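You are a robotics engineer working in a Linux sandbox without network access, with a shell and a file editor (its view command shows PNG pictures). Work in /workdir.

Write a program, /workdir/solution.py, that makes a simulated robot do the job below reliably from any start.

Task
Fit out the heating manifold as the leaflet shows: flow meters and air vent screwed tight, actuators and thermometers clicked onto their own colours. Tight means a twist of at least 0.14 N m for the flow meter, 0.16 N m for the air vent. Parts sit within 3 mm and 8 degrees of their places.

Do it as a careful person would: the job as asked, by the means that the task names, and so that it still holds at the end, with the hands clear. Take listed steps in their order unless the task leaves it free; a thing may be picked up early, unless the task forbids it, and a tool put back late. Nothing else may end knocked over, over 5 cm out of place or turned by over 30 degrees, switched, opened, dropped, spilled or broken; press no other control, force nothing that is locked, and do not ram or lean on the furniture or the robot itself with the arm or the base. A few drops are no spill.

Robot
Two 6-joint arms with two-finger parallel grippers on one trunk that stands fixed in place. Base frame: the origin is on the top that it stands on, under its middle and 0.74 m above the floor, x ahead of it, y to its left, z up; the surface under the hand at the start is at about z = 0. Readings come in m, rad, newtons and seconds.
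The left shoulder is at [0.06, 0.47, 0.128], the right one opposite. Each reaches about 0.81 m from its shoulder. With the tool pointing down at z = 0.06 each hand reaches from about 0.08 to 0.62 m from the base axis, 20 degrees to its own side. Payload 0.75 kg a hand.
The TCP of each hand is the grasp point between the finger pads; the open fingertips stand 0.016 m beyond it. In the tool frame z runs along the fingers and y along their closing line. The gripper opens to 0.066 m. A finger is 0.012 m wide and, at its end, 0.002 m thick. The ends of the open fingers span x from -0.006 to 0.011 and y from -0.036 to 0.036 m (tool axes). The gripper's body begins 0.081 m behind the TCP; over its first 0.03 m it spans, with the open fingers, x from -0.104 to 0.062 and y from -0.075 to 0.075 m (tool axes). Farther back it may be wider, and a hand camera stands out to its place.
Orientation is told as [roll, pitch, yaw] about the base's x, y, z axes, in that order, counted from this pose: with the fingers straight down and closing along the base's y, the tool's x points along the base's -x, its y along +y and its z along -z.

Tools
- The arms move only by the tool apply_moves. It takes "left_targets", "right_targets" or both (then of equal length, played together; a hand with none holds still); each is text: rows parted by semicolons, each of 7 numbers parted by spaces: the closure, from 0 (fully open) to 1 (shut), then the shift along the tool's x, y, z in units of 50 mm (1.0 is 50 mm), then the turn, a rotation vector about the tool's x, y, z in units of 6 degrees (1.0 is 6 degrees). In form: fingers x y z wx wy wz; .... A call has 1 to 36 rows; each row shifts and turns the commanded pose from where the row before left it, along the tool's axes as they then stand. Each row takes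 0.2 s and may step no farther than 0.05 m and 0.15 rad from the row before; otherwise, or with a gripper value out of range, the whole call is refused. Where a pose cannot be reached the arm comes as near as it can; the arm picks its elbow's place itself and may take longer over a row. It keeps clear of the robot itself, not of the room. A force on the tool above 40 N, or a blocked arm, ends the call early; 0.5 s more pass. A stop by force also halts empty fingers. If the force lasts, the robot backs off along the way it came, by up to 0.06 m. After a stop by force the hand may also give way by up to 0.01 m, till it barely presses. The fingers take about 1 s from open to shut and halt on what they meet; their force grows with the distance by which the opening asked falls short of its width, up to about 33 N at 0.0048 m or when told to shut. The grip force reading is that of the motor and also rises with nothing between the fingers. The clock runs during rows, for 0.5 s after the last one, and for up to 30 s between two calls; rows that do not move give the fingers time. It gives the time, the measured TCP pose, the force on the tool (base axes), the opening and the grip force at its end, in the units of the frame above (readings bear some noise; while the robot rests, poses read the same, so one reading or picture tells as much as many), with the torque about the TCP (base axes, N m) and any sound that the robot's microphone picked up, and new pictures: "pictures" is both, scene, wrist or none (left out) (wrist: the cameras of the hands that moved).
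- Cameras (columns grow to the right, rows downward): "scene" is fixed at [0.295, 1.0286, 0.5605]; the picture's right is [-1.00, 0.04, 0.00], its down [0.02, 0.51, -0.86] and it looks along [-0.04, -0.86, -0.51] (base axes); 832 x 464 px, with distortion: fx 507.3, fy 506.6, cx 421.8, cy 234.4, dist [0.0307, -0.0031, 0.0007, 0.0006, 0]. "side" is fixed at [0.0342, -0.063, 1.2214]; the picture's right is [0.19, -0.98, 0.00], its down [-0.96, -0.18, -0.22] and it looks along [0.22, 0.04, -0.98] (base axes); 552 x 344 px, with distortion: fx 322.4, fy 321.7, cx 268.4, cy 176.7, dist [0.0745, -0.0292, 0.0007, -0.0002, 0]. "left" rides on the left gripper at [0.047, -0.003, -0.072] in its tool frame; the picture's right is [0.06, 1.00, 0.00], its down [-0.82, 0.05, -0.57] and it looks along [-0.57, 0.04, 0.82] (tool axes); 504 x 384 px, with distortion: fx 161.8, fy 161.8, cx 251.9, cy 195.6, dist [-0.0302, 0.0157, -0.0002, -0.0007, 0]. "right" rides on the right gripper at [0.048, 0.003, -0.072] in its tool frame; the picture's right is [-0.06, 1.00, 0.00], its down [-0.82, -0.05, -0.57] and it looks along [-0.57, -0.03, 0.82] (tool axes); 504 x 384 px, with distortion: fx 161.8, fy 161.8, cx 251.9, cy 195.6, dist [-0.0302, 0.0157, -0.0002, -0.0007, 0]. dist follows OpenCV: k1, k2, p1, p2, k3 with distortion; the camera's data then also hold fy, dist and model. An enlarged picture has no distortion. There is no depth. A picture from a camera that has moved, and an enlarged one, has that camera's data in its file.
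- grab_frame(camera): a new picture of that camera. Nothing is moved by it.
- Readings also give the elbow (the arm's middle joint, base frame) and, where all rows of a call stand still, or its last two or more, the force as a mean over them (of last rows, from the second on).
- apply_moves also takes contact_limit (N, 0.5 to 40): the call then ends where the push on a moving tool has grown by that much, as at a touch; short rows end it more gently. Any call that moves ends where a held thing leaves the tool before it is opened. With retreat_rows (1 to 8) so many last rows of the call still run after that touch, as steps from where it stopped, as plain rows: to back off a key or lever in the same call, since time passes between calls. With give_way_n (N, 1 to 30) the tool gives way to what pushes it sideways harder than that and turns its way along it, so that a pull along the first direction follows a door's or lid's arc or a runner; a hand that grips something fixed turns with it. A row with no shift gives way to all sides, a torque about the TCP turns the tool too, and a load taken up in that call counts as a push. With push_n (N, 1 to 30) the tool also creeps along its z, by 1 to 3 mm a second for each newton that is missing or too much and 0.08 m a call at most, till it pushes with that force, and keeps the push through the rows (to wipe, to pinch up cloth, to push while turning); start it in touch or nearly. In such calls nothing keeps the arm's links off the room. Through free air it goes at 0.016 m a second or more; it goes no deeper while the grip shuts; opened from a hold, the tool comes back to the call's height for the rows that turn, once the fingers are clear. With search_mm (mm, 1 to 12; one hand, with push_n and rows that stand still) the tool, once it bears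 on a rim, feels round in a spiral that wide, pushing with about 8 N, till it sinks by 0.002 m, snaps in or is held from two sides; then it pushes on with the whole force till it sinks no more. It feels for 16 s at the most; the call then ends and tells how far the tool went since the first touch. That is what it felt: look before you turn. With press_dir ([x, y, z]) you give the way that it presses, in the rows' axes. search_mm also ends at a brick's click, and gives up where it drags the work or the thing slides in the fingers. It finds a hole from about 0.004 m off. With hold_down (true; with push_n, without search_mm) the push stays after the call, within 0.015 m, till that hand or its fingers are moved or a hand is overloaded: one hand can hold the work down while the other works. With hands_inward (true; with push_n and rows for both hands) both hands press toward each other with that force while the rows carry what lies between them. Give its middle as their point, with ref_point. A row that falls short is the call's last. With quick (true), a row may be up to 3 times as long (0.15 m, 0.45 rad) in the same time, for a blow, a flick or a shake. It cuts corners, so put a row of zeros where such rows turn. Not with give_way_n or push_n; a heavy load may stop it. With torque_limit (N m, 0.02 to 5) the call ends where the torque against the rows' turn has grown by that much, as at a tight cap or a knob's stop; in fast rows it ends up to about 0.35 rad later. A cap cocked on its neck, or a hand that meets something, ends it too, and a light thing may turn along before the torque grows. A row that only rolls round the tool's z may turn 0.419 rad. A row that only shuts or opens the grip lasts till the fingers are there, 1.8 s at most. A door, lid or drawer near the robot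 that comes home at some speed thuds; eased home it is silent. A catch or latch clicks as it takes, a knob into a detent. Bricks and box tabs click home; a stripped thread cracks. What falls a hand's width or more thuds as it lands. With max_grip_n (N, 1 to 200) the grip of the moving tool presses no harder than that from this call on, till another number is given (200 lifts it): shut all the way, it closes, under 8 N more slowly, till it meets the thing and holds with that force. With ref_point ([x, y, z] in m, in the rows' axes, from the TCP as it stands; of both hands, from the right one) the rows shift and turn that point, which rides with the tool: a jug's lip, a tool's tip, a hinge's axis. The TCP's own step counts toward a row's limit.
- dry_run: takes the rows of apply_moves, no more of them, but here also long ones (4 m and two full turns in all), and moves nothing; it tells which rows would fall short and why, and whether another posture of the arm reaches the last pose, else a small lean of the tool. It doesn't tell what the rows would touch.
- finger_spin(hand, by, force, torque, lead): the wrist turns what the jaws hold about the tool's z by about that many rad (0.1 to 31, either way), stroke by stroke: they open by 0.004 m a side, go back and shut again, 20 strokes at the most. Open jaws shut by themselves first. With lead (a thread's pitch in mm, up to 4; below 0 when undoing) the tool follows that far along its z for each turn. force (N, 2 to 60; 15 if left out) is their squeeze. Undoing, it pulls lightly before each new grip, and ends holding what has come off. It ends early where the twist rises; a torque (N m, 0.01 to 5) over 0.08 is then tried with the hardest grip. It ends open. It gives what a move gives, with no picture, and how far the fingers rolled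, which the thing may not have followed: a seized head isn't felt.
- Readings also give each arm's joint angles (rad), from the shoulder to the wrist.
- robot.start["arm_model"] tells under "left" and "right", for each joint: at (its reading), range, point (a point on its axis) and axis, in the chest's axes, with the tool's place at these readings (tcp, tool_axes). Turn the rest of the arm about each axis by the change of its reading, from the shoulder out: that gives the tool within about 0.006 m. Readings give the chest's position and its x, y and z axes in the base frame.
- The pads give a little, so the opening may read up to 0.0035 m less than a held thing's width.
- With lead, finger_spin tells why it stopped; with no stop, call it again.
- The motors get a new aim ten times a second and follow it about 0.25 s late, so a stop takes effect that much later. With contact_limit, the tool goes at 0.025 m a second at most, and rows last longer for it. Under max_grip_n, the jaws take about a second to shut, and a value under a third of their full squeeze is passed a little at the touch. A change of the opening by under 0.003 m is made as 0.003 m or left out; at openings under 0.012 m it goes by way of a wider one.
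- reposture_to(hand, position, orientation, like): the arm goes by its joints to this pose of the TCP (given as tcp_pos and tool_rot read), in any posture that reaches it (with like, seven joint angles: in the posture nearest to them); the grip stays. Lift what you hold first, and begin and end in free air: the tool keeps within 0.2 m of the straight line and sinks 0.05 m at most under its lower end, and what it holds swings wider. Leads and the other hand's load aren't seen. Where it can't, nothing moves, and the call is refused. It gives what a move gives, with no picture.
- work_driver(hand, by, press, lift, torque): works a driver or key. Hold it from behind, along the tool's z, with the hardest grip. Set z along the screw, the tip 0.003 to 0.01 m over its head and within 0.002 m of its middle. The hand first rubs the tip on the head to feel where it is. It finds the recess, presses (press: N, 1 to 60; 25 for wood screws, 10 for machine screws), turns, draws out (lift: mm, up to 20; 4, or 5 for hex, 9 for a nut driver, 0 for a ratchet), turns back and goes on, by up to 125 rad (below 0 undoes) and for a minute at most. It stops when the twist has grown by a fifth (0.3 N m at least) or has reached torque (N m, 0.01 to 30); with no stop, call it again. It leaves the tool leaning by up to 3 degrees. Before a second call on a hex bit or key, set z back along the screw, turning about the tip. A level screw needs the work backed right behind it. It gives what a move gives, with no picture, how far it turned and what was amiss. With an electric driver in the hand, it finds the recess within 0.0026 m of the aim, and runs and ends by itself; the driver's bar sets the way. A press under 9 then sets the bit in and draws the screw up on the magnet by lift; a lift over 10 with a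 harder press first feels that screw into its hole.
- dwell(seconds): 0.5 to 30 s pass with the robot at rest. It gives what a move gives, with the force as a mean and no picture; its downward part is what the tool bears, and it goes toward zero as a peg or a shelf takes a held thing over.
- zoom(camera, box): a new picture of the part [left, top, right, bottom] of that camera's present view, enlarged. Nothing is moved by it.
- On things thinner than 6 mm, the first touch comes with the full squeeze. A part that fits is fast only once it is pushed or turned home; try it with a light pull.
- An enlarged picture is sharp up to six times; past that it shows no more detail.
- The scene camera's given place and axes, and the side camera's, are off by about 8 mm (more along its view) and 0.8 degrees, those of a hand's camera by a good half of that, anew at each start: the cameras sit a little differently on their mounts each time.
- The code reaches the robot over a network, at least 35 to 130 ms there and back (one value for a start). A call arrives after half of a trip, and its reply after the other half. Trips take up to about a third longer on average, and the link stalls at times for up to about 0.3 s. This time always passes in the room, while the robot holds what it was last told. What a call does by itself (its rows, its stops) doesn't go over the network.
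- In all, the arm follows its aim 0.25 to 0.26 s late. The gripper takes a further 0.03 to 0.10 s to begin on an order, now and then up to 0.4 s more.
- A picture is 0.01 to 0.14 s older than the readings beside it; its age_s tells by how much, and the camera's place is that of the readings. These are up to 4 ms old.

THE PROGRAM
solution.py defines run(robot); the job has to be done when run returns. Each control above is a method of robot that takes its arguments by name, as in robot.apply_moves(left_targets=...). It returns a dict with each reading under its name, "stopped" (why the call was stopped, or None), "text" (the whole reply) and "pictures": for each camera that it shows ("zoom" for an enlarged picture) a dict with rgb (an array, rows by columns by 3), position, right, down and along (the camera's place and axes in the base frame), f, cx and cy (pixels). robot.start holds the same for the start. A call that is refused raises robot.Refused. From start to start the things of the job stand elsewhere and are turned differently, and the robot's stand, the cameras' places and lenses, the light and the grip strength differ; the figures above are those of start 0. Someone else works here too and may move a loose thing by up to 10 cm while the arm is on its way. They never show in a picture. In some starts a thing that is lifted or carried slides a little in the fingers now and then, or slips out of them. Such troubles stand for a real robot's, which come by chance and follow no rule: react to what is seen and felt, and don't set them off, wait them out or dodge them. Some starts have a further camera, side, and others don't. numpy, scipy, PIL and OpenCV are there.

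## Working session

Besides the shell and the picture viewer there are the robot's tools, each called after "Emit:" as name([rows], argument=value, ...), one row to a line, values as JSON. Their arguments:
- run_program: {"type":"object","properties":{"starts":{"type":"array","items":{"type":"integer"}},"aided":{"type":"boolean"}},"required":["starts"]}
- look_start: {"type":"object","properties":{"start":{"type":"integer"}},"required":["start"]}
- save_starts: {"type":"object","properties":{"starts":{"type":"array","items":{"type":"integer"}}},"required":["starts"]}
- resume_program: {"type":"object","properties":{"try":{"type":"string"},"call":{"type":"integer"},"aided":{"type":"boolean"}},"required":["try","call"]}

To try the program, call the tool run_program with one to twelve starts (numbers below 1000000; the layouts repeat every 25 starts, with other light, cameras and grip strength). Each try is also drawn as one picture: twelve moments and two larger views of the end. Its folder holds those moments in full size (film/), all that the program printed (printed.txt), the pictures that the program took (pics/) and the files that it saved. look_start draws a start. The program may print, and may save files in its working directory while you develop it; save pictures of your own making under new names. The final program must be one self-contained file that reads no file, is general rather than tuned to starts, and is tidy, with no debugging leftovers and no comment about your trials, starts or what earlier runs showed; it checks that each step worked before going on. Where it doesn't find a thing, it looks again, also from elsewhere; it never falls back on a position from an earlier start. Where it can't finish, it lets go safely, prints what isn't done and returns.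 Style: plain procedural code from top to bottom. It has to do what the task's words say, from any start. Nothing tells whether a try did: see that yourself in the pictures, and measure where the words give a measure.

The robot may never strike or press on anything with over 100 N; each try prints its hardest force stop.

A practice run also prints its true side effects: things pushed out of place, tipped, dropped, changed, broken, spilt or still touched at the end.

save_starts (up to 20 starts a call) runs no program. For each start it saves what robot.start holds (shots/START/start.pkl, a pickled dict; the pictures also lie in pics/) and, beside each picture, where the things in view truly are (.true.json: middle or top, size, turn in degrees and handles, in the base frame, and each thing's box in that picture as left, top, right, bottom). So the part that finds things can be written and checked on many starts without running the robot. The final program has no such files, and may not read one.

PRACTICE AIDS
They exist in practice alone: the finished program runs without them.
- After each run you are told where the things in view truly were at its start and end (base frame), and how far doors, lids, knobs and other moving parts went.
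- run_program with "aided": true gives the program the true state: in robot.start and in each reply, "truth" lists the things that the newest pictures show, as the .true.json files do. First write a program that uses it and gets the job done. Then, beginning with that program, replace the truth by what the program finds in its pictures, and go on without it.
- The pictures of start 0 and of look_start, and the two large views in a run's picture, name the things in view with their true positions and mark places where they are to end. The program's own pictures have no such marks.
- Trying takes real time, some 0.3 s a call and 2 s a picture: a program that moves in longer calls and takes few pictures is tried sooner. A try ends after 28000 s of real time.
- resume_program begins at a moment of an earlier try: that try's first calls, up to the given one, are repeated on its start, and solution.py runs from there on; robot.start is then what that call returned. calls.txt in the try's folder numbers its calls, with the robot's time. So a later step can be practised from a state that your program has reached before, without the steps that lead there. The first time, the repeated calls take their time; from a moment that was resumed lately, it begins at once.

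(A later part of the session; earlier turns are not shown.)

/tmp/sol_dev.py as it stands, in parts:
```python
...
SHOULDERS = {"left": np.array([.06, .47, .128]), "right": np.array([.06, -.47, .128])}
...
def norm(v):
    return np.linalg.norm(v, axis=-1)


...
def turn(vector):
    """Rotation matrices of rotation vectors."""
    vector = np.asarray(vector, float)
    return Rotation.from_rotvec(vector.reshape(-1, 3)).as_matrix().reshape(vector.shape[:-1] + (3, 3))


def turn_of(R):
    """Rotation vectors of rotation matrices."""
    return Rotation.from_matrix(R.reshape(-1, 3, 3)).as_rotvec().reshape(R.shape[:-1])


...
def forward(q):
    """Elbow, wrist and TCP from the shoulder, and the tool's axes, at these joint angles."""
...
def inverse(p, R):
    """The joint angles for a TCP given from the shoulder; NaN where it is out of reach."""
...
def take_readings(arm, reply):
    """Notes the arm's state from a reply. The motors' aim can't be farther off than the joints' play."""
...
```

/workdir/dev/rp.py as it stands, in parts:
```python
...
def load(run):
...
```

```bash
cd /workdir; cat > dev/t_aim.py <<'E'
def levers(q):
    """per joint: gravity torque per unit weight at elbow, wrist, tcp, and tool x offset"""
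    def hs(q):
        e,w,p,R=forward(q); return np.array([e[2],w[2],p[2],R[2,0]*.1])
    return np.array([(hs(q+1e-6*np.eye(6)[k])-hs(q))/1e-6 for k in range(6)])
def jw(q):
    w=forward(q)[1]; return np.array([(forward(q+1e-6*np.eye(6)[k])[1]-w)/1e-6 for k in range(3)])
def track(calls,side):
    r=calls[0][2]; a=dict(side=side,aim=None); take_readings(a,r); out=[]; prev=None
    for n,(name,k,r) in enumerate(calls):
        if name!='apply_moves' or side+'_targets' not in k: continue
        p=np.zeros(3); R=np.eye(3); steps=[]
        rows=[np.array(row.split(),float) for row in k[side+'_targets'].split(';')]
        for v in rows: p=p+R@v[1:4]*.05; R=R@turn(v[4:]*np.radians(6))
        q0=a['q'].copy(); take_readings(a,r); F=np.array(r.get(side+'_mean force',r[side+'_contact_force']))
        rest=0
        while rest<len(rows) and abs(rows[-1-rest][1:]).max()==0: rest+=1
        out.append(dict(n=n,p=p,R=R,q=a['q'].copy(),q0=q0,F=F,M=np.array(r[side+'_moment']),rest=rest,rows=len(rows),text=r['text']))
    return out
data=[]
for r in ['013_start5','013_start1']+SETS:
    c=load(r)[0]
    for side in SHOULDERS:
        t=track(c,side)
        for a,b in zip(t,t[1:]):
            if min(a['rest'],b['rest'])>=1 and 'short' not in b['text'] and b['rows']<36 and a['rows']<36: data.append((a,b,levers(a['q']),levers(b['q']),jw(a['q'])@a['F'],jw(b['q'])@b['F']))
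print(len(data))
def aim(q,L,tau,x):
    e=np.zeros(6); e[1]=L[1]@x[:4]; e[2]=L[2,1:]@x[4:7]; e[3]=L[3,2:]@x[7:9]; e[4]=L[4,2:]@x[9:11]; e[5]=L[5,3]*x[11]; e[:3]-=tau*x[12:15]; return q+e
def res(x):
    out=[]
    for a,b,La,Lb,ta,tb in data:
        p,R=forward(aim(a['q'],La,ta,x))[2:]; out.append(inverse(p+R@b['p'],R@b['R'])-aim(b['q'],Lb,tb,x))
    return np.nan_to_num(np.array(out))*1000
print('raw',np.median(abs(res(np.zeros(15))),0))
s=least_squares(lambda x:res(x).ravel(),np.zeros(15),loss='soft_l1',f_scale=2,x_scale=.01); np.set_printoptions(precision=4); print(s.x,1/s.x[12:]); np.set_printoptions(precision=2)
print('fit',np.median(abs(res(s.x)),0)); print(res(s.x)[:22])
E
./rx dev/t_aim.py
```

```text
240
raw [ 3.19 13.51  8.06  5.75  6.31  5.51]
[ 0.0249 -0.0094  0.0249  0.0029  0.0219  0.0009 -0.0127  0.0633 -0.0065  0.0684  0.0142 -0.0427  0.005   0.0066  0.0055] [200.3216 151.8452 181.0543]
fit [2.68 3.75 5.52 3.43 4.51 4.33]
[[ -1.33   4.09  -1.72   1.65   9.68   2.25]
 [  3.61 -19.41  29.17  -7.02 -14.51   4.83]
 [  1.94 -11.59  26.17  -6.66 -17.67  -1.99]
 [  8.52  -9.28  14.78   0.36  -0.21   1.78]
 [-18.27   4.96   5.93  -9.23 -22.97   1.16]
 [  4.57   2.52   3.8  -20.19   5.02  25.3 ]
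 [ -5.8    9.68  -4.45  11.09   5.92 -11.48]
 [ -1.21  -4.51   0.17  -0.27   1.89  -2.09]
 [  2.04   1.74   2.07  -6.16   1.14  -1.76]
 [ -2.61  -0.74   5.78   2.62  -7.29   5.42]
 [  7.91   1.18   4.5    4.16   0.01   8.86]
 [ -3.42   0.63  -9.47   1.55  -4.37  -4.18]
 [ -7.46   5.33   4.84   8.34  -9.99  -6.03]
 [-14.92  -7.88   0.08  -3.9    5.98  -5.04]
 [ 16.49  -7.01   7.9   -2.11  -3.71   6.45]
 [ -1.54  -2.9   12.85   2.19  -5.49  11.48]
 [  1.06 -27.75  38.96  -1.98  -9.77  -2.45]
 [  0.36   1.    -2.4   -0.49  -1.12  -4.  ]
 [  4.37  -6.56  -0.9   -6.28  -2.5   -6.17]
 [  3.69   4.66  -1.36  -0.32   3.46   1.19]
 [ -1.82  -5.5    3.87   0.53  -0.57   1.34]
 [-11.58   6.92  -0.63   7.23   8.34  -1.98]]
```

```bash
cd /workdir; cat >> dev/t_aim.py <<'E'
print('---')
def res2(x,mode):
    out=[]
    for a,b,La,Lb,ta,tb in data:
        p,R=forward(aim(a['q'],La,ta,x))[2:]; pm,Rm=forward(a['q'])[2:]
        if mode==1: g=p+Rm@b['p'],R@b['R']
        if mode==2: g=p+Rm@b['p'],Rm@b['R']
        if mode==3: g=pm+Rm@b['p'],Rm@b['R']
        if mode==4: g=pm+R@b['p'],R@b['R']
        out.append(inverse(*g)-aim(b['q'],Lb,tb,x))
    return np.nan_to_num(np.array(out))*1000
for mode in (1,2,3,4):
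    s2=least_squares(lambda x:res2(x,mode).ravel(),np.zeros(15),loss='soft_l1',f_scale=2,x_scale=.01,max_nfev=8); print(mode,np.median(abs(res2(s2.x,mode)),0),s2.x*1000)
r=res(s.x); L=np.array([norm(d[1]['p']) for d in data]); A=np.array([norm(turn_of(d[1]['R'])) for d in data])
for lo,hi in ((0,.01),(.01,.05),(.05,.15),(.15,.3),(.3,1)):
    k=(L>=lo)&(L<hi); print(lo,hi,k.sum(),np.median(abs(r[k]),0))
print(data[16][1]['text'])
E
./rx dev/t_aim.py | sed -n '/---/,$p'
```

```text
---
1 [2.68 4.3  6.82 3.6  5.47 4.78] [ 16.73  -4.59   1.23   6.8   16.63  10.92 -11.96  31.8  -15.25  45.79  16.79 -26.29   1.75   6.1    5.8 ]
2 [ 3.11 10.8   6.69  6.23  5.58  5.04] [-14.53  38.75 -35.99   9.78   1.58   2.9   -7.42   4.39  14.99  21.89   9.1  -53.39   0.71   1.74   3.59]
3 [3.29 8.88 7.28 5.27 6.05 5.13] [ 64.2  -41.82  25.06  10.05  20.92 -17.87  -0.08  -5.88 -28.33  39.86   8.13 -69.23   4.78   6.27   4.3 ]
4 [3.26 9.5  6.77 4.86 7.04 5.11] [-21.98  -0.49  15.82  -2.55  33.88 -42.17  18.73   4.39 -23.47  40.62  -2.11 -65.27   6.85   1.6   -1.01]
0 0.01 22 [1.76 4.62 5.32 1.84 5.31 4.05]
0.01 0.05 26 [2.24 3.91 5.29 3.31 4.03 4.66]
0.05 0.15 128 [2.65 3.09 4.92 4.   4.33 4.48]
0.15 0.3 49 [3.42 5.12 8.39 3.38 6.9  3.16]
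0.3 1 15 [3.78 3.77 9.28 3.61 4.39 6.23]
time_s: 162.4
left_tcp_pos: [0.5269, 0.7004, 0.2376]
left_tool_rot: [0.021, 0.302, 2.567]
left_contact_force: [-14.2, -7.9, -7.4]
left_mean force: [-13.34, -7.99, -6.74]
left_moment: [0.21, -0.19, 0.1]
left_finger_gap: 0.066
left_gripper_force: 0.0
left_joint angles: [-0.565, 0.543, 0.0, 0.778, 0.286, 1.705, 2.053]
left_elbow: [0.234, 0.58, 0.3541]
right_tcp_pos: [0.2581, -0.4704, 0.3435]
right_tool_rot: [0.004, -0.103, -0.007]
right_contact_force: [-0.9, 0.7, -2.6]
right_mean force: [-1.85, -0.79, -2.4]
right_moment: [0.09, -0.24, 0.05]
right_finger_gap: 0.066
right_gripper_force: 0.0
right_joint angles: [-0.005, -0.513, 0.0, 1.66, 0.003, 1.894, 0.002]
right_elbow: [-0.036, -0.4691, 0.4189]
left joints allow a turn about the tool's z of: [5.061, -0.873]
chest position: [-0.0001, 0.0001, 0.1281]
chest axes: [[1.0, 0.0, 0.0], [0.0, 1.0, 0.0], [0.0, 0.0, 1.0]]
```

```bash
cd /workdir; ls; wc -l src/*.py dev/*.py; cat src/a_head.py src/b_geom.py
```

```text
dev
pics
py
runs
rx
shots
solution.py
src
start0
   107 src/a_head.py
   275 src/b_geom.py
   128 src/c_move.py
   244 src/d_see.py
   120 src/e_calib.py
   190 src/f_find.py
   117 src/g_plan.py
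    88 src/h_handle.py
    63 dev/ba.py
    84 dev/base0.py
     9 dev/build.py
    24 dev/cal0.py
    84 dev/d0.py
    56 dev/man0.py
    14 dev/mont.py
    69 dev/refine.py
    45 dev/rp.py
    10 dev/shapes0.py
    52 dev/spy.py
    54 dev/t_aim.py
    17 dev/t_find.py
    14 dev/t_plan.py
    17 dev/t_tones.py
   136 dev/v0.py
    23 dev/x1.py
    21 dev/x2.py
    13 dev/x3.py
  2074 total
"""Fits out the heating manifold as its leaflet shows.

Each arm first calibrates itself on the manifold's ports with its hand camera. The loose parts are found by their
colours and measured by fitting their outlines. Every part is then picked, measured in the fingers, set on its
place, screwed tight or clicked home, and checked. Lengths are in metres unless a table says millimetres.
"""
import cv2
import numpy as np
from scipy.ndimage import grey_dilation
from scipy.optimize import least_squares
from scipy.spatial.transform import Rotation

# ---------------------------------------------------------------- the robot

SHOULDERS = {"left": np.array([.06, .47, .128]), "right": np.array([.06, -.47, .128])}
UPPER_ARM, UPPER_BEND, FOREARM, HAND_LENGTH = .30585, .19595, .3, .1997
JOINT_LOW = np.array([-2.3, -1.7, .15, -2.4, .25, -2.95])
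JOINT_HIGH = np.array([2.3, 1.2, 2.95, 2.4, 2.14, 2.95])
JOINT_PLAY = np.array([2, 8, 5, 2, 3, 2]) / 1000
LEFT_SIGNS = np.array([-1, 1, 1, -1, 1, -1])
PARKED = np.array([0, -.5, 1.65, 0, 1.9, 0])
FULL_GAP = .066
# Expected errors: joint readings (6), camera place and turn on the hand (3 + 3), arm base place and turn (3 + 3).
ERROR_SPREAD = np.array([30, 15, 15, 60, 40, 70, 5, 5, 7, 8, 8, 8, 2, 2, 2, 7, 7, 1]) / 1000
# Cross-sections of a finger in tool axes, mm: z, x from, x to, inner and outer y counted from the opening.
FINGER = np.array([[15.5, -2.5, 8, 0, 1.5], [0, -9.5, 10.5, 1.5, 9], [-35, -25.5, 18, 5, 24], [-52, -33, 27, 7, 26.5],
                   [-72, -26, 21, 8, 26]]) / 1000
# Balls round the gripper's body and its two camera stalks in tool axes, mm: x, y, z, radius.
HAND_BALLS = np.array([[x, y, -95, 22] for x in (-14, 8) for y in (-56, -28, 0, 28, 56)]
                      + [[50, 0, -83, 16], [30, 0, -100, 17], [-50, 0, -115, 20], [0, 0, -140, 42], [0, 0, -190, 42]]
                      + [[-85, y, z, 21] for y in (-12, 12) for z in (-102, -120)]) / 1000

# ---------------------------------------------------------------- the things

ACTUATOR_COLOURS = ("blue", "green", "yellow", "orange")
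PORT_LEVEL = .092


def actuator_profile(colour):
    return [(15.6, 0, "white"), (19.6, 0, "white"), (19.6, 37.2, colour), (19.6, 45.2, "white"), (19.6, 48.5, "white"),
            (16, 52, "white"), (11.6, 52, colour), (11.6, 55, colour), (0, 55, ""), (0, 30, "grey"), (15.6, 30, "grey")]


def thermometer_profile(colour):
    return [(0, 0, "steel"), (3, 0, "steel"), (4.4, 1.5, "steel"), (4.4, 14.5, colour), (18, 14.5, colour),
            (19, 15.5, colour), (19, 27.8, colour), (17.8, 29.3, colour), (16, 29.3, "white"), (0, 29.3, "")]


def boss_profile(inner, outer, colour):
    return [(inner, -16, ""), (outer, -16, colour), (outer, 0, colour), (inner, 0, "brass")]


# Every thing is a solid of revolution, mm: radius, height, and the look of the face that starts at this corner.
PROFILES = {
    "flow meter": [(0, 0, "brass"), (4.5, 0, "brass"), (6.65, 2.5, "brass"), (6.65, 10.1, "black"), (6.9, 10.3, "black"),
                   (6.9, 11.9, "black"), (6.65, 12.1, "brass"), (6.65, 14, "brass"), (11.4, 14, "brass"),
                   (12.2, 14.8, "brass"), (12.2, 26.5, "brass"), (11.4, 27.3, "brass"), (6.7, 27.3, "glass"),
                   (6.7, 64.7, "glass"), (4.7, 67.5, "glass"), (2.3, 69, "glass"), (0, 69, "")],
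    "collar": [(7.5, 0, "red"), (13.8, 0, "red"), (13.8, 13, "red"), (7.5, 13, "red")],
    "air vent": [(0, 0, "brass"), (3.4, 0, "brass"), (4.9, 1.8, "brass"), (4.9, 12.8, "brass"), (9, 12.8, "brass"),
                 (9, 17, "brass"), (15, 21, "brass"), (15, 53.9, "brass"), (16, 53.9, "brass"), (16, 59, "brass"),
                 (4.8, 59, "black"), (4.8, 66.5, "black"), (4.1, 67.2, "black"), (0, 67.2, "")],
    "valve insert": [(0, 0, "brass"), (5, 0, "brass"), (6.6, 1.8, "brass"), (6.6, 4, "black"), (6.9, 4.2, "black"),
                     (6.9, 6, "black"), (6.6, 6.2, "brass"), (6.6, 9, "black"), (6.9, 9.2, "black"), (6.9, 11, "black"),
                     (6.6, 11.2, "brass"), (6.6, 14, "steel"), (9.5, 14, "steel"), (9.5, 25.3, "grey"), (8.8, 26, "grey"),
                     (1.6, 26, "steel"), (1.6, 32, "steel"), (0, 32, "")],
    **{f"{colour} actuator": actuator_profile(colour) for colour in ACTUATOR_COLOURS},
    **{f"{colour} thermometer": thermometer_profile(colour) for colour in ("red", "blue")},
    "meter port": boss_profile(7.3, 13, "brass"),
    "vent port": boss_profile(5.3, 11, "brass"),
    **{f"{colour} port": boss_profile(4.9, 11, colour) for colour in ("red", "blue")},
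    "seat": [(7.3, -16, ""), (17, -16, "ring"), (17, -13.3, "ring"), (14, -13.3, "brass"), (14, 0, "brass"), (7.3, 0, "brass")],
}
# Thin dark lines round a part, mm: radius, height.
LINES = {"flow meter": [(6.66, height) for height in (43, 48.75, 54.5, 60.25)],
         **{f"{colour} actuator": [(19.65, 32.9)] for colour in ACTUATOR_COLOURS}}
# The tops of the ports from the manifold's middle, mm.
PORTS = ([("meter port", 55, y) for y in (82.5, 27.5, -27.5, -82.5)] + [("seat", -55, y) for y in (82.5, 27.5, -27.5, -82.5)]
         + [("vent port", 55, -140.5), ("red port", 55, 137.5), ("blue port", -55, 137.5)])
# The two wooden trays beside the manifold, from its middle, mm: centre x, y, half sizes x, y.
TRAYS = [(3, 332, 60, 109), (-39, -337.5, 21, 109)]
# How the axis of a loose part may lean from upright, degrees.
RESTS = {"meter": (98, 70), "collar": (0, 90), "vent": (88,), "insert": (0, 78), "actuator": (90, 0, 180), "thermometer": (0, 25, 45, 180)}
# Where the fingers may hold a part, mm: width, height, and how good that is.
HOLDS = {"meter": [(23, 20.6, 0), (13.4, 40, -.2), (13.4, 50, -.4)], "collar": [(27.6, 7, 0), (27.6, 9.5, -.2)],
         "vent": [(30, 32, 0), (30, 42, 0)], "insert": [(19, 20, 0), (19, 23, -.2)],
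         "actuator": [(39.2, 22, 0), (39.2, 34, 0)], "thermometer": [(38, 21, 0), (38, 25, -.2)]}
# For each kind of part: how far its foot lies above the port's top when it is home, and how far it travels on the way in.
MOUNTS = {"meter": dict(level=-.014, travel=.014), "collar": dict(level=.0133, travel=.042), "vent": dict(level=-.0128, travel=.0128),
          "insert": dict(level=-.014, travel=.014), "actuator": dict(level=-.0133, travel=.031), "thermometer": dict(level=-.0145, travel=.0145)}
KIT = (["flow meter"] * 4 + ["collar"] * 4 + ["air vent"] + ["valve insert"] * 4
       + [f"{colour} actuator" for colour in ACTUATOR_COLOURS] + ["red thermometer", "blue thermometer"])
# Colours relative to the table's wood: log red/green, log green/blue, log green, and the spread of each.
TONES = {
    "wood": [(0, 0, 0, .03, .04, .1), (.07, .08, -.27, .04, .05, .15), (.14, .15, -.7, .06, .08, .3), (-.05, -.08, .16, .03, .04, .08)],
    "brass": [(.15, .58, -.46, .12, .2, .35), (-.04, .25, .1, .08, .17, .22)],
    "white": [(-.16, -.28, .3, .045, .06, .17), (-.1, -.2, 0, .05, .06, .22)],
    "grey": [(-.14, -.26, .05, .045, .06, .3), (-.09, -.18, -.4, .05, .06, .35)],
    "glass": [(-.1, -.17, -.1, .055, .07, .22), (0, -.11, -.41, .1, .08, .22)],
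    "black": [(.25, .3, -1.45, .15, .22, .4), (0, 0, -1.3, .1, .17, .45)],
    "red": [(1, 0, -1.6, .27, .2, .5), (.72, -.16, -.8, .22, .11, .3), (.4, -.2, -.4, .15, .08, .25)],
    "blue": [(-.55, -.72, -.56, .14, .1, .35), (-.28, -.5, -.4, .12, .1, .4)],
    "green": [(-.67, .2, -.28, .17, .13, .35), (-.4, 0, -.15, .14, .11, .3)],
    "yellow": [(.02, .66, -.15, .07, .22, .25), (-.08, .4, .2, .05, .22, .15)],
    "orange": [(.4, .46, -.48, .09, .16, .25), (.22, .2, -.13, .09, .2, .2)],
}

# ---------------------------------------------------------------- geometry

UP = np.array([0., 0, 1])
TOOL_DOWN = np.diag([-1., 1, -1])


class Trouble(Exception):
    """A step did not work out."""


def norm(v):
    return np.linalg.norm(v, axis=-1)


def unit(v):
    return v / np.maximum(norm(v), 1e-12)[..., None]


def turn(vector):
    """Rotation matrices of rotation vectors."""
    vector = np.asarray(vector, float)
    return Rotation.from_rotvec(vector.reshape(-1, 3)).as_matrix().reshape(vector.shape[:-1] + (3, 3))


def turn_of(R):
    """Rotation vectors of rotation matrices."""
    return Rotation.from_matrix(R.reshape(-1, 3, 3)).as_rotvec().reshape(R.shape[:-1])


def about(axis, angle):
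    """Rotation matrices about the x, y or z axis (0, 1, 2)."""
    i, j = (axis + 1) % 3, (axis + 2) % 3
    R = np.zeros(np.shape(angle) + (3, 3))
    R[..., axis, axis] = 1
    R[..., i, i] = R[..., j, j] = np.cos(angle)
    R[..., j, i] = np.sin(angle)
    R[..., i, j] = -R[..., j, i]
    return R


def back(R):
    return np.swapaxes(R, -1, -2)


def apply(R, v):
    return (R @ np.asarray(v)[..., None])[..., 0]


def frame_of(axis):
    """Axes whose z is the given one and whose y is level."""
    heading = np.arctan2(axis[1], axis[0])
    y = np.array([-np.sin(heading), np.cos(heading), 0])
    return np.column_stack([np.cross(y, axis), y, axis])


def angle_between(a, b):
    return np.arccos(np.clip((unit(a) * unit(b)).sum(-1), -1, 1))


def grid(*values):
    """All combinations of the values, one flat array for each."""
    return [a.ravel() for a in np.meshgrid(*values, indexing="ij")]


def make_shape(name):
    """What seeing and planning need to know of a profile."""
    corners = np.array([corner[:2] for corner in PROFILES[name]], float) / 1000
    looks = [corner[2] for corner in PROFILES[name]]
    steps = np.roll(corners, -1, 0) - corners
    normals = unit(np.column_stack([steps[:, 1], -steps[:, 0]]))
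    low, high = corners[:, 1].min(), corners[:, 1].max()
    opaque = np.zeros((int((high - low) * 4000) + 9, 100), np.uint8)
    cv2.fillPoly(opaque, [np.round((corners - [0, low]) * 4000 + [0, 4]).astype(np.int32)], 1)
    opaque = cv2.erode(opaque, np.ones((5, 5), np.uint8))
    if "glass" in looks:
        opaque[int((corners[looks.index("glass"), 1] - low) * 4000) + 4:] = 0
    skin = []
    for corner, step, normal, look in zip(corners, steps, normals, looks):
        rings = round(norm(step) / .0025 + .3) if look else 0
        for r, z in corner + np.outer((np.arange(rings) + .5) / max(rings, 1), step):
            count = max(4, round(2 * np.pi * r / .0025))
            for a in (np.arange(count) + z * 618 % 1) * 2 * np.pi / count:
                skin.append(([r * np.cos(a), r * np.sin(a), z], [normal[0] * np.cos(a), normal[0] * np.sin(a), normal[1]],
                             2 * np.pi * r / count * norm(step) / rings, look))
    hull = corners[cv2.convexHull(np.float32(corners * 1000), returnPoints=False)[:, 0]]
    drums = []
    for (r, z), (dr, dz) in zip(corners, steps):
        radius = max(r, r + dr)
        if dz > 0 and drums and abs(drums[-1][0] - radius) < .0025:
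            drums[-1] = (max(drums[-1][0], radius), drums[-1][1], z + dz)
        elif dz > 0:
            drums.append((radius, z, z + dz))
    return dict(corners=corners, looks=looks, steps=steps, normals=normals, low=low, high=high, radius=corners[:, 0].max(),
                opaque=opaque > 0, lines=np.reshape(LINES.get(name, []), (-1, 2)) / 1000, drums=drums,
                skin=[np.array(column) for column in zip(*skin)],
                hull=np.array([[r * np.cos(a), r * np.sin(a), z] for r, z in hull for a in np.arange(12) * np.pi / 6]))


SHAPES = {name: make_shape(name) for name in PROFILES}


def solid(name, foot, axis=UP):
    """A thing of this name whose profile starts at foot and runs along axis."""
    return dict(name=name, foot=np.array(foot, float), axis=np.array(axis, float))


def middle(thing):
    shape = SHAPES[thing["name"]]
    return thing["foot"] + thing["axis"] * (shape["low"] + shape["high"]) / 2


def moved(thing, p, R):
    """The thing as it lies in the outer axes, where its own axes lie at p, R."""
    return dict(thing, foot=p + R @ thing["foot"], axis=R @ thing["axis"])


def seen_from(thing, p, R):
    """The thing as it lies in the axes p, R."""
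    return moved(thing, -R.T @ p, R.T)


def kind_of(thing):
    return thing["name"].split()[-1]


def resting(name, lean, heading, spot):
    """The part on the table with its middle over the spot."""
    shape, axis = SHAPES[name], about(2, heading) @ about(1, lean) @ UP
    return solid(name, [*(spot[:2] - axis[:2] * shape["high"] / 2), (shape["corners"] @ [np.sin(lean), -np.cos(lean)]).max()], axis)


def hull_of(thing):
    return thing["foot"] + SHAPES[thing["name"]]["hull"] @ frame_of(thing["axis"]).T


def ports_at(p, R):
    return [moved(solid(name, [x / 1000, y / 1000, 0]), p, R) for name, x, y in PORTS]


# ---------------------------------------------------------------- the arm's model

def forward(q):
    """Elbow, wrist and TCP from the shoulder, and the tool's axes, at these joint angles."""
    waist = about(2, q[..., 0])
    forearm = waist @ about(1, q[..., 1] + q[..., 2])
    R = forearm @ about(2, q[..., 3]) @ about(1, q[..., 4]) @ about(2, q[..., 5])
    elbow = (waist @ about(1, q[..., 1] + UPPER_BEND))[..., 2] * UPPER_ARM
    wrist = elbow + forearm[..., 2] * FOREARM
    return elbow, wrist, wrist + R[..., 2] * HAND_LENGTH, R


def inverse(p, R):
    """The joint angles for a TCP given from the shoulder; NaN where it is out of reach."""
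    wrist = p - R[..., 2] * HAND_LENGTH
    waist = np.arctan2(wrist[..., 1], wrist[..., 0])
    cosine = (norm(wrist) ** 2 - UPPER_ARM ** 2 - FOREARM ** 2) / (2 * UPPER_ARM * FOREARM)
    bend = np.arccos(np.where(abs(cosine) < 1, cosine, np.nan))
    upper = np.arctan2(norm(wrist[..., :2]), wrist[..., 2]) - np.arctan2(FOREARM * np.sin(bend), UPPER_ARM + FOREARM * np.cos(bend))
    M = back(about(2, waist) @ about(1, upper + bend)) @ R
    return np.stack([waist, upper - UPPER_BEND, bend + UPPER_BEND, np.arctan2(M[..., 1, 2], M[..., 0, 2]),
                     np.arccos(np.clip(M[..., 2, 2], -1, 1)), np.arctan2(M[..., 2, 1], -M[..., 2, 0])], -1)


def tool_pose(arm, q=None, errors=None):
    """Where the tool truly is when the joints read q."""
    errors = arm["errors"] if errors is None else errors
    p, R = forward((arm["q"] if q is None else q) + errors[:6])[2:]
    base = turn(errors[15:])
    return SHOULDERS[arm["side"]] + errors[12:15] + p @ base.T, base @ R


def camera_pose(arm, q=None, errors=None):
    errors = arm["errors"] if errors is None else errors
    p, R = tool_pose(arm, q, errors)
    return p + apply(R, arm["mount"][0] + errors[6:9]), R @ turn(errors[9:12]) @ arm["mount"][1]


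def joints_for(arm, p, R):
    """The joint readings at which the tool truly is at p, R."""
    errors = arm["errors"]
    base = turn(errors[15:])
    return inverse((p - SHOULDERS[arm["side"]] - errors[12:15]) @ base, base.T @ R) - errors[:6]


def joint_margin(q):
    """How far the joints are from their limits; below zero where they are out of range."""
    margins = np.minimum(q - JOINT_LOW, JOINT_HIGH - q)
    return np.nan_to_num(np.minimum(margins.min(-1), q[..., 2] - UPPER_BEND - .25), nan=-1)


# ---------------------------------------------------------------- keeping clear

def box(centre, half, R=np.eye(3)):
    return dict(centre=np.array(centre, float), half=np.array(half, float), R=R)


def drum(foot, axis, radius, low, high):
    return dict(centre=foot + axis * (low + high) / 2, half=np.array([radius, (high - low) / 2]), R=frame_of(axis))


def drums_of(things):
    return [drum(thing["foot"], thing["axis"], *size) for thing in things for size in SHAPES[thing["name"]]["drums"]]


def distance_to(body, points):
    local = abs((points - body["centre"]) @ body["R"])
    if len(body["half"]) == 2:
        local = np.stack([np.hypot(local[..., 0], local[..., 1]), local[..., 2]], -1)
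    local -= body["half"]
    return norm(np.maximum(local, 0)) + np.minimum(local.max(-1), 0)


def finger_points(gap, heights):
    """Points round both fingers at these heights along the tool: finger, point, xyz."""
    points = []
    for z in heights:
        x0, x1, y0, y1 = (np.interp(-z, -FINGER[:, 0], FINGER[:, k]) for k in range(1, 5))
        points += [[x, gap / 2 + y, z] for x in np.linspace(x0, x1, 3 if z > -.01 else 4) for y in (y0, y1)]
    return np.array([points, np.multiply(points, [1, -1, 1])])


def hand_balls(gap, held=None):
    """Balls (x, y, z, radius) in tool axes that stand for the hand and what it holds."""
    points = finger_points(gap, [.0155, .008, 0, -.011, -.023, -.036, -.052]).reshape(-1, 3)
    if held:
        points = np.vstack([points, hull_of(held)[::2]])
    return np.vstack([np.column_stack([points, np.zeros(len(points))]), HAND_BALLS])


def clearance(arm, q, balls, bodies, enough=.03):
    """For each row of joint readings, how far arm and hand stay from the table and the bodies."""
    p, R = tool_pose(arm, q)
    elbow, wrist = (SHOULDERS[arm["side"]] + point for point in forward(q)[:2])
    forearm = elbow[:, None] + (wrist - elbow)[:, None] * np.linspace(0, .85, 6)[:, None]
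    points = np.concatenate([p[:, None] + balls[:, :3] @ back(R), forearm], 1)
    radii = np.append(balls[:, 3], np.full(6, .04))
    least = np.minimum((points[..., 2] - radii).min(1) + .004, enough)
    for body in bodies:
        near = distance_to(body, p - R[..., 2] * .06) < .13 + enough
        near |= distance_to(body, forearm).min(1) < .1
        if near.any():
            least[near] = np.minimum(least[near], (distance_to(body, points[near]) - radii).min(1) + body.get("slack", 0))
    return least


def leaflet_body(foot, heading, half_width):
    """The board that leans back from this foot, with the stand behind it."""
    R = about(2, heading) @ about(1, .58)
    return box(foot + R @ [.1, 0, .155], [.1, half_width, .155], R)


def fixed_bodies(job):
    """The robot's own stand and everything on the table that is no part of the kit."""
    bodies = [drum(np.zeros(3), UP, .056, 0, .09), drum(np.zeros(3), UP, .035, 0, .2), job["leaflet"]]
    for shoulder in SHOULDERS.values():
        foot = shoulder * [1, 1, 0]
        bodies += [drum(foot, UP, .11, 0, .022), drum(foot, UP, .065, 0, .17), box(foot + [-.13, 0, .03], [.08, .06, .035])]
    if job["manifold"]:
        p, R = job["manifold"]
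        for x in (-.055, .055):
            bodies.append(box(p + R @ [x, 0, -.054], [.019, .18, .038], R))
        for y in (-.11, .11):
            bodies.append(box(p + R @ [0, y, -.089], [.095, .01, .004], R))
        for x, y, *half in np.array(TRAYS) / 1000:
            bodies.append(box(p * [1, 1, 0] + R @ [x, y, .0105], [*half, .0105], R))
        bodies += drums_of(ports_at(p, R))
    return bodies


def obstacles(job, but=()):
    """All that the arm has to keep clear of. Until the table is surveyed, anything may lie on it."""
    parts = [part for part in job["parts"] if not any(part is other for other in but)]
    return fixed_bodies(job) + drums_of(parts) + ([] if job["surveyed"] else [box([.3, 0, 0], [.5, .9, .095])])
```

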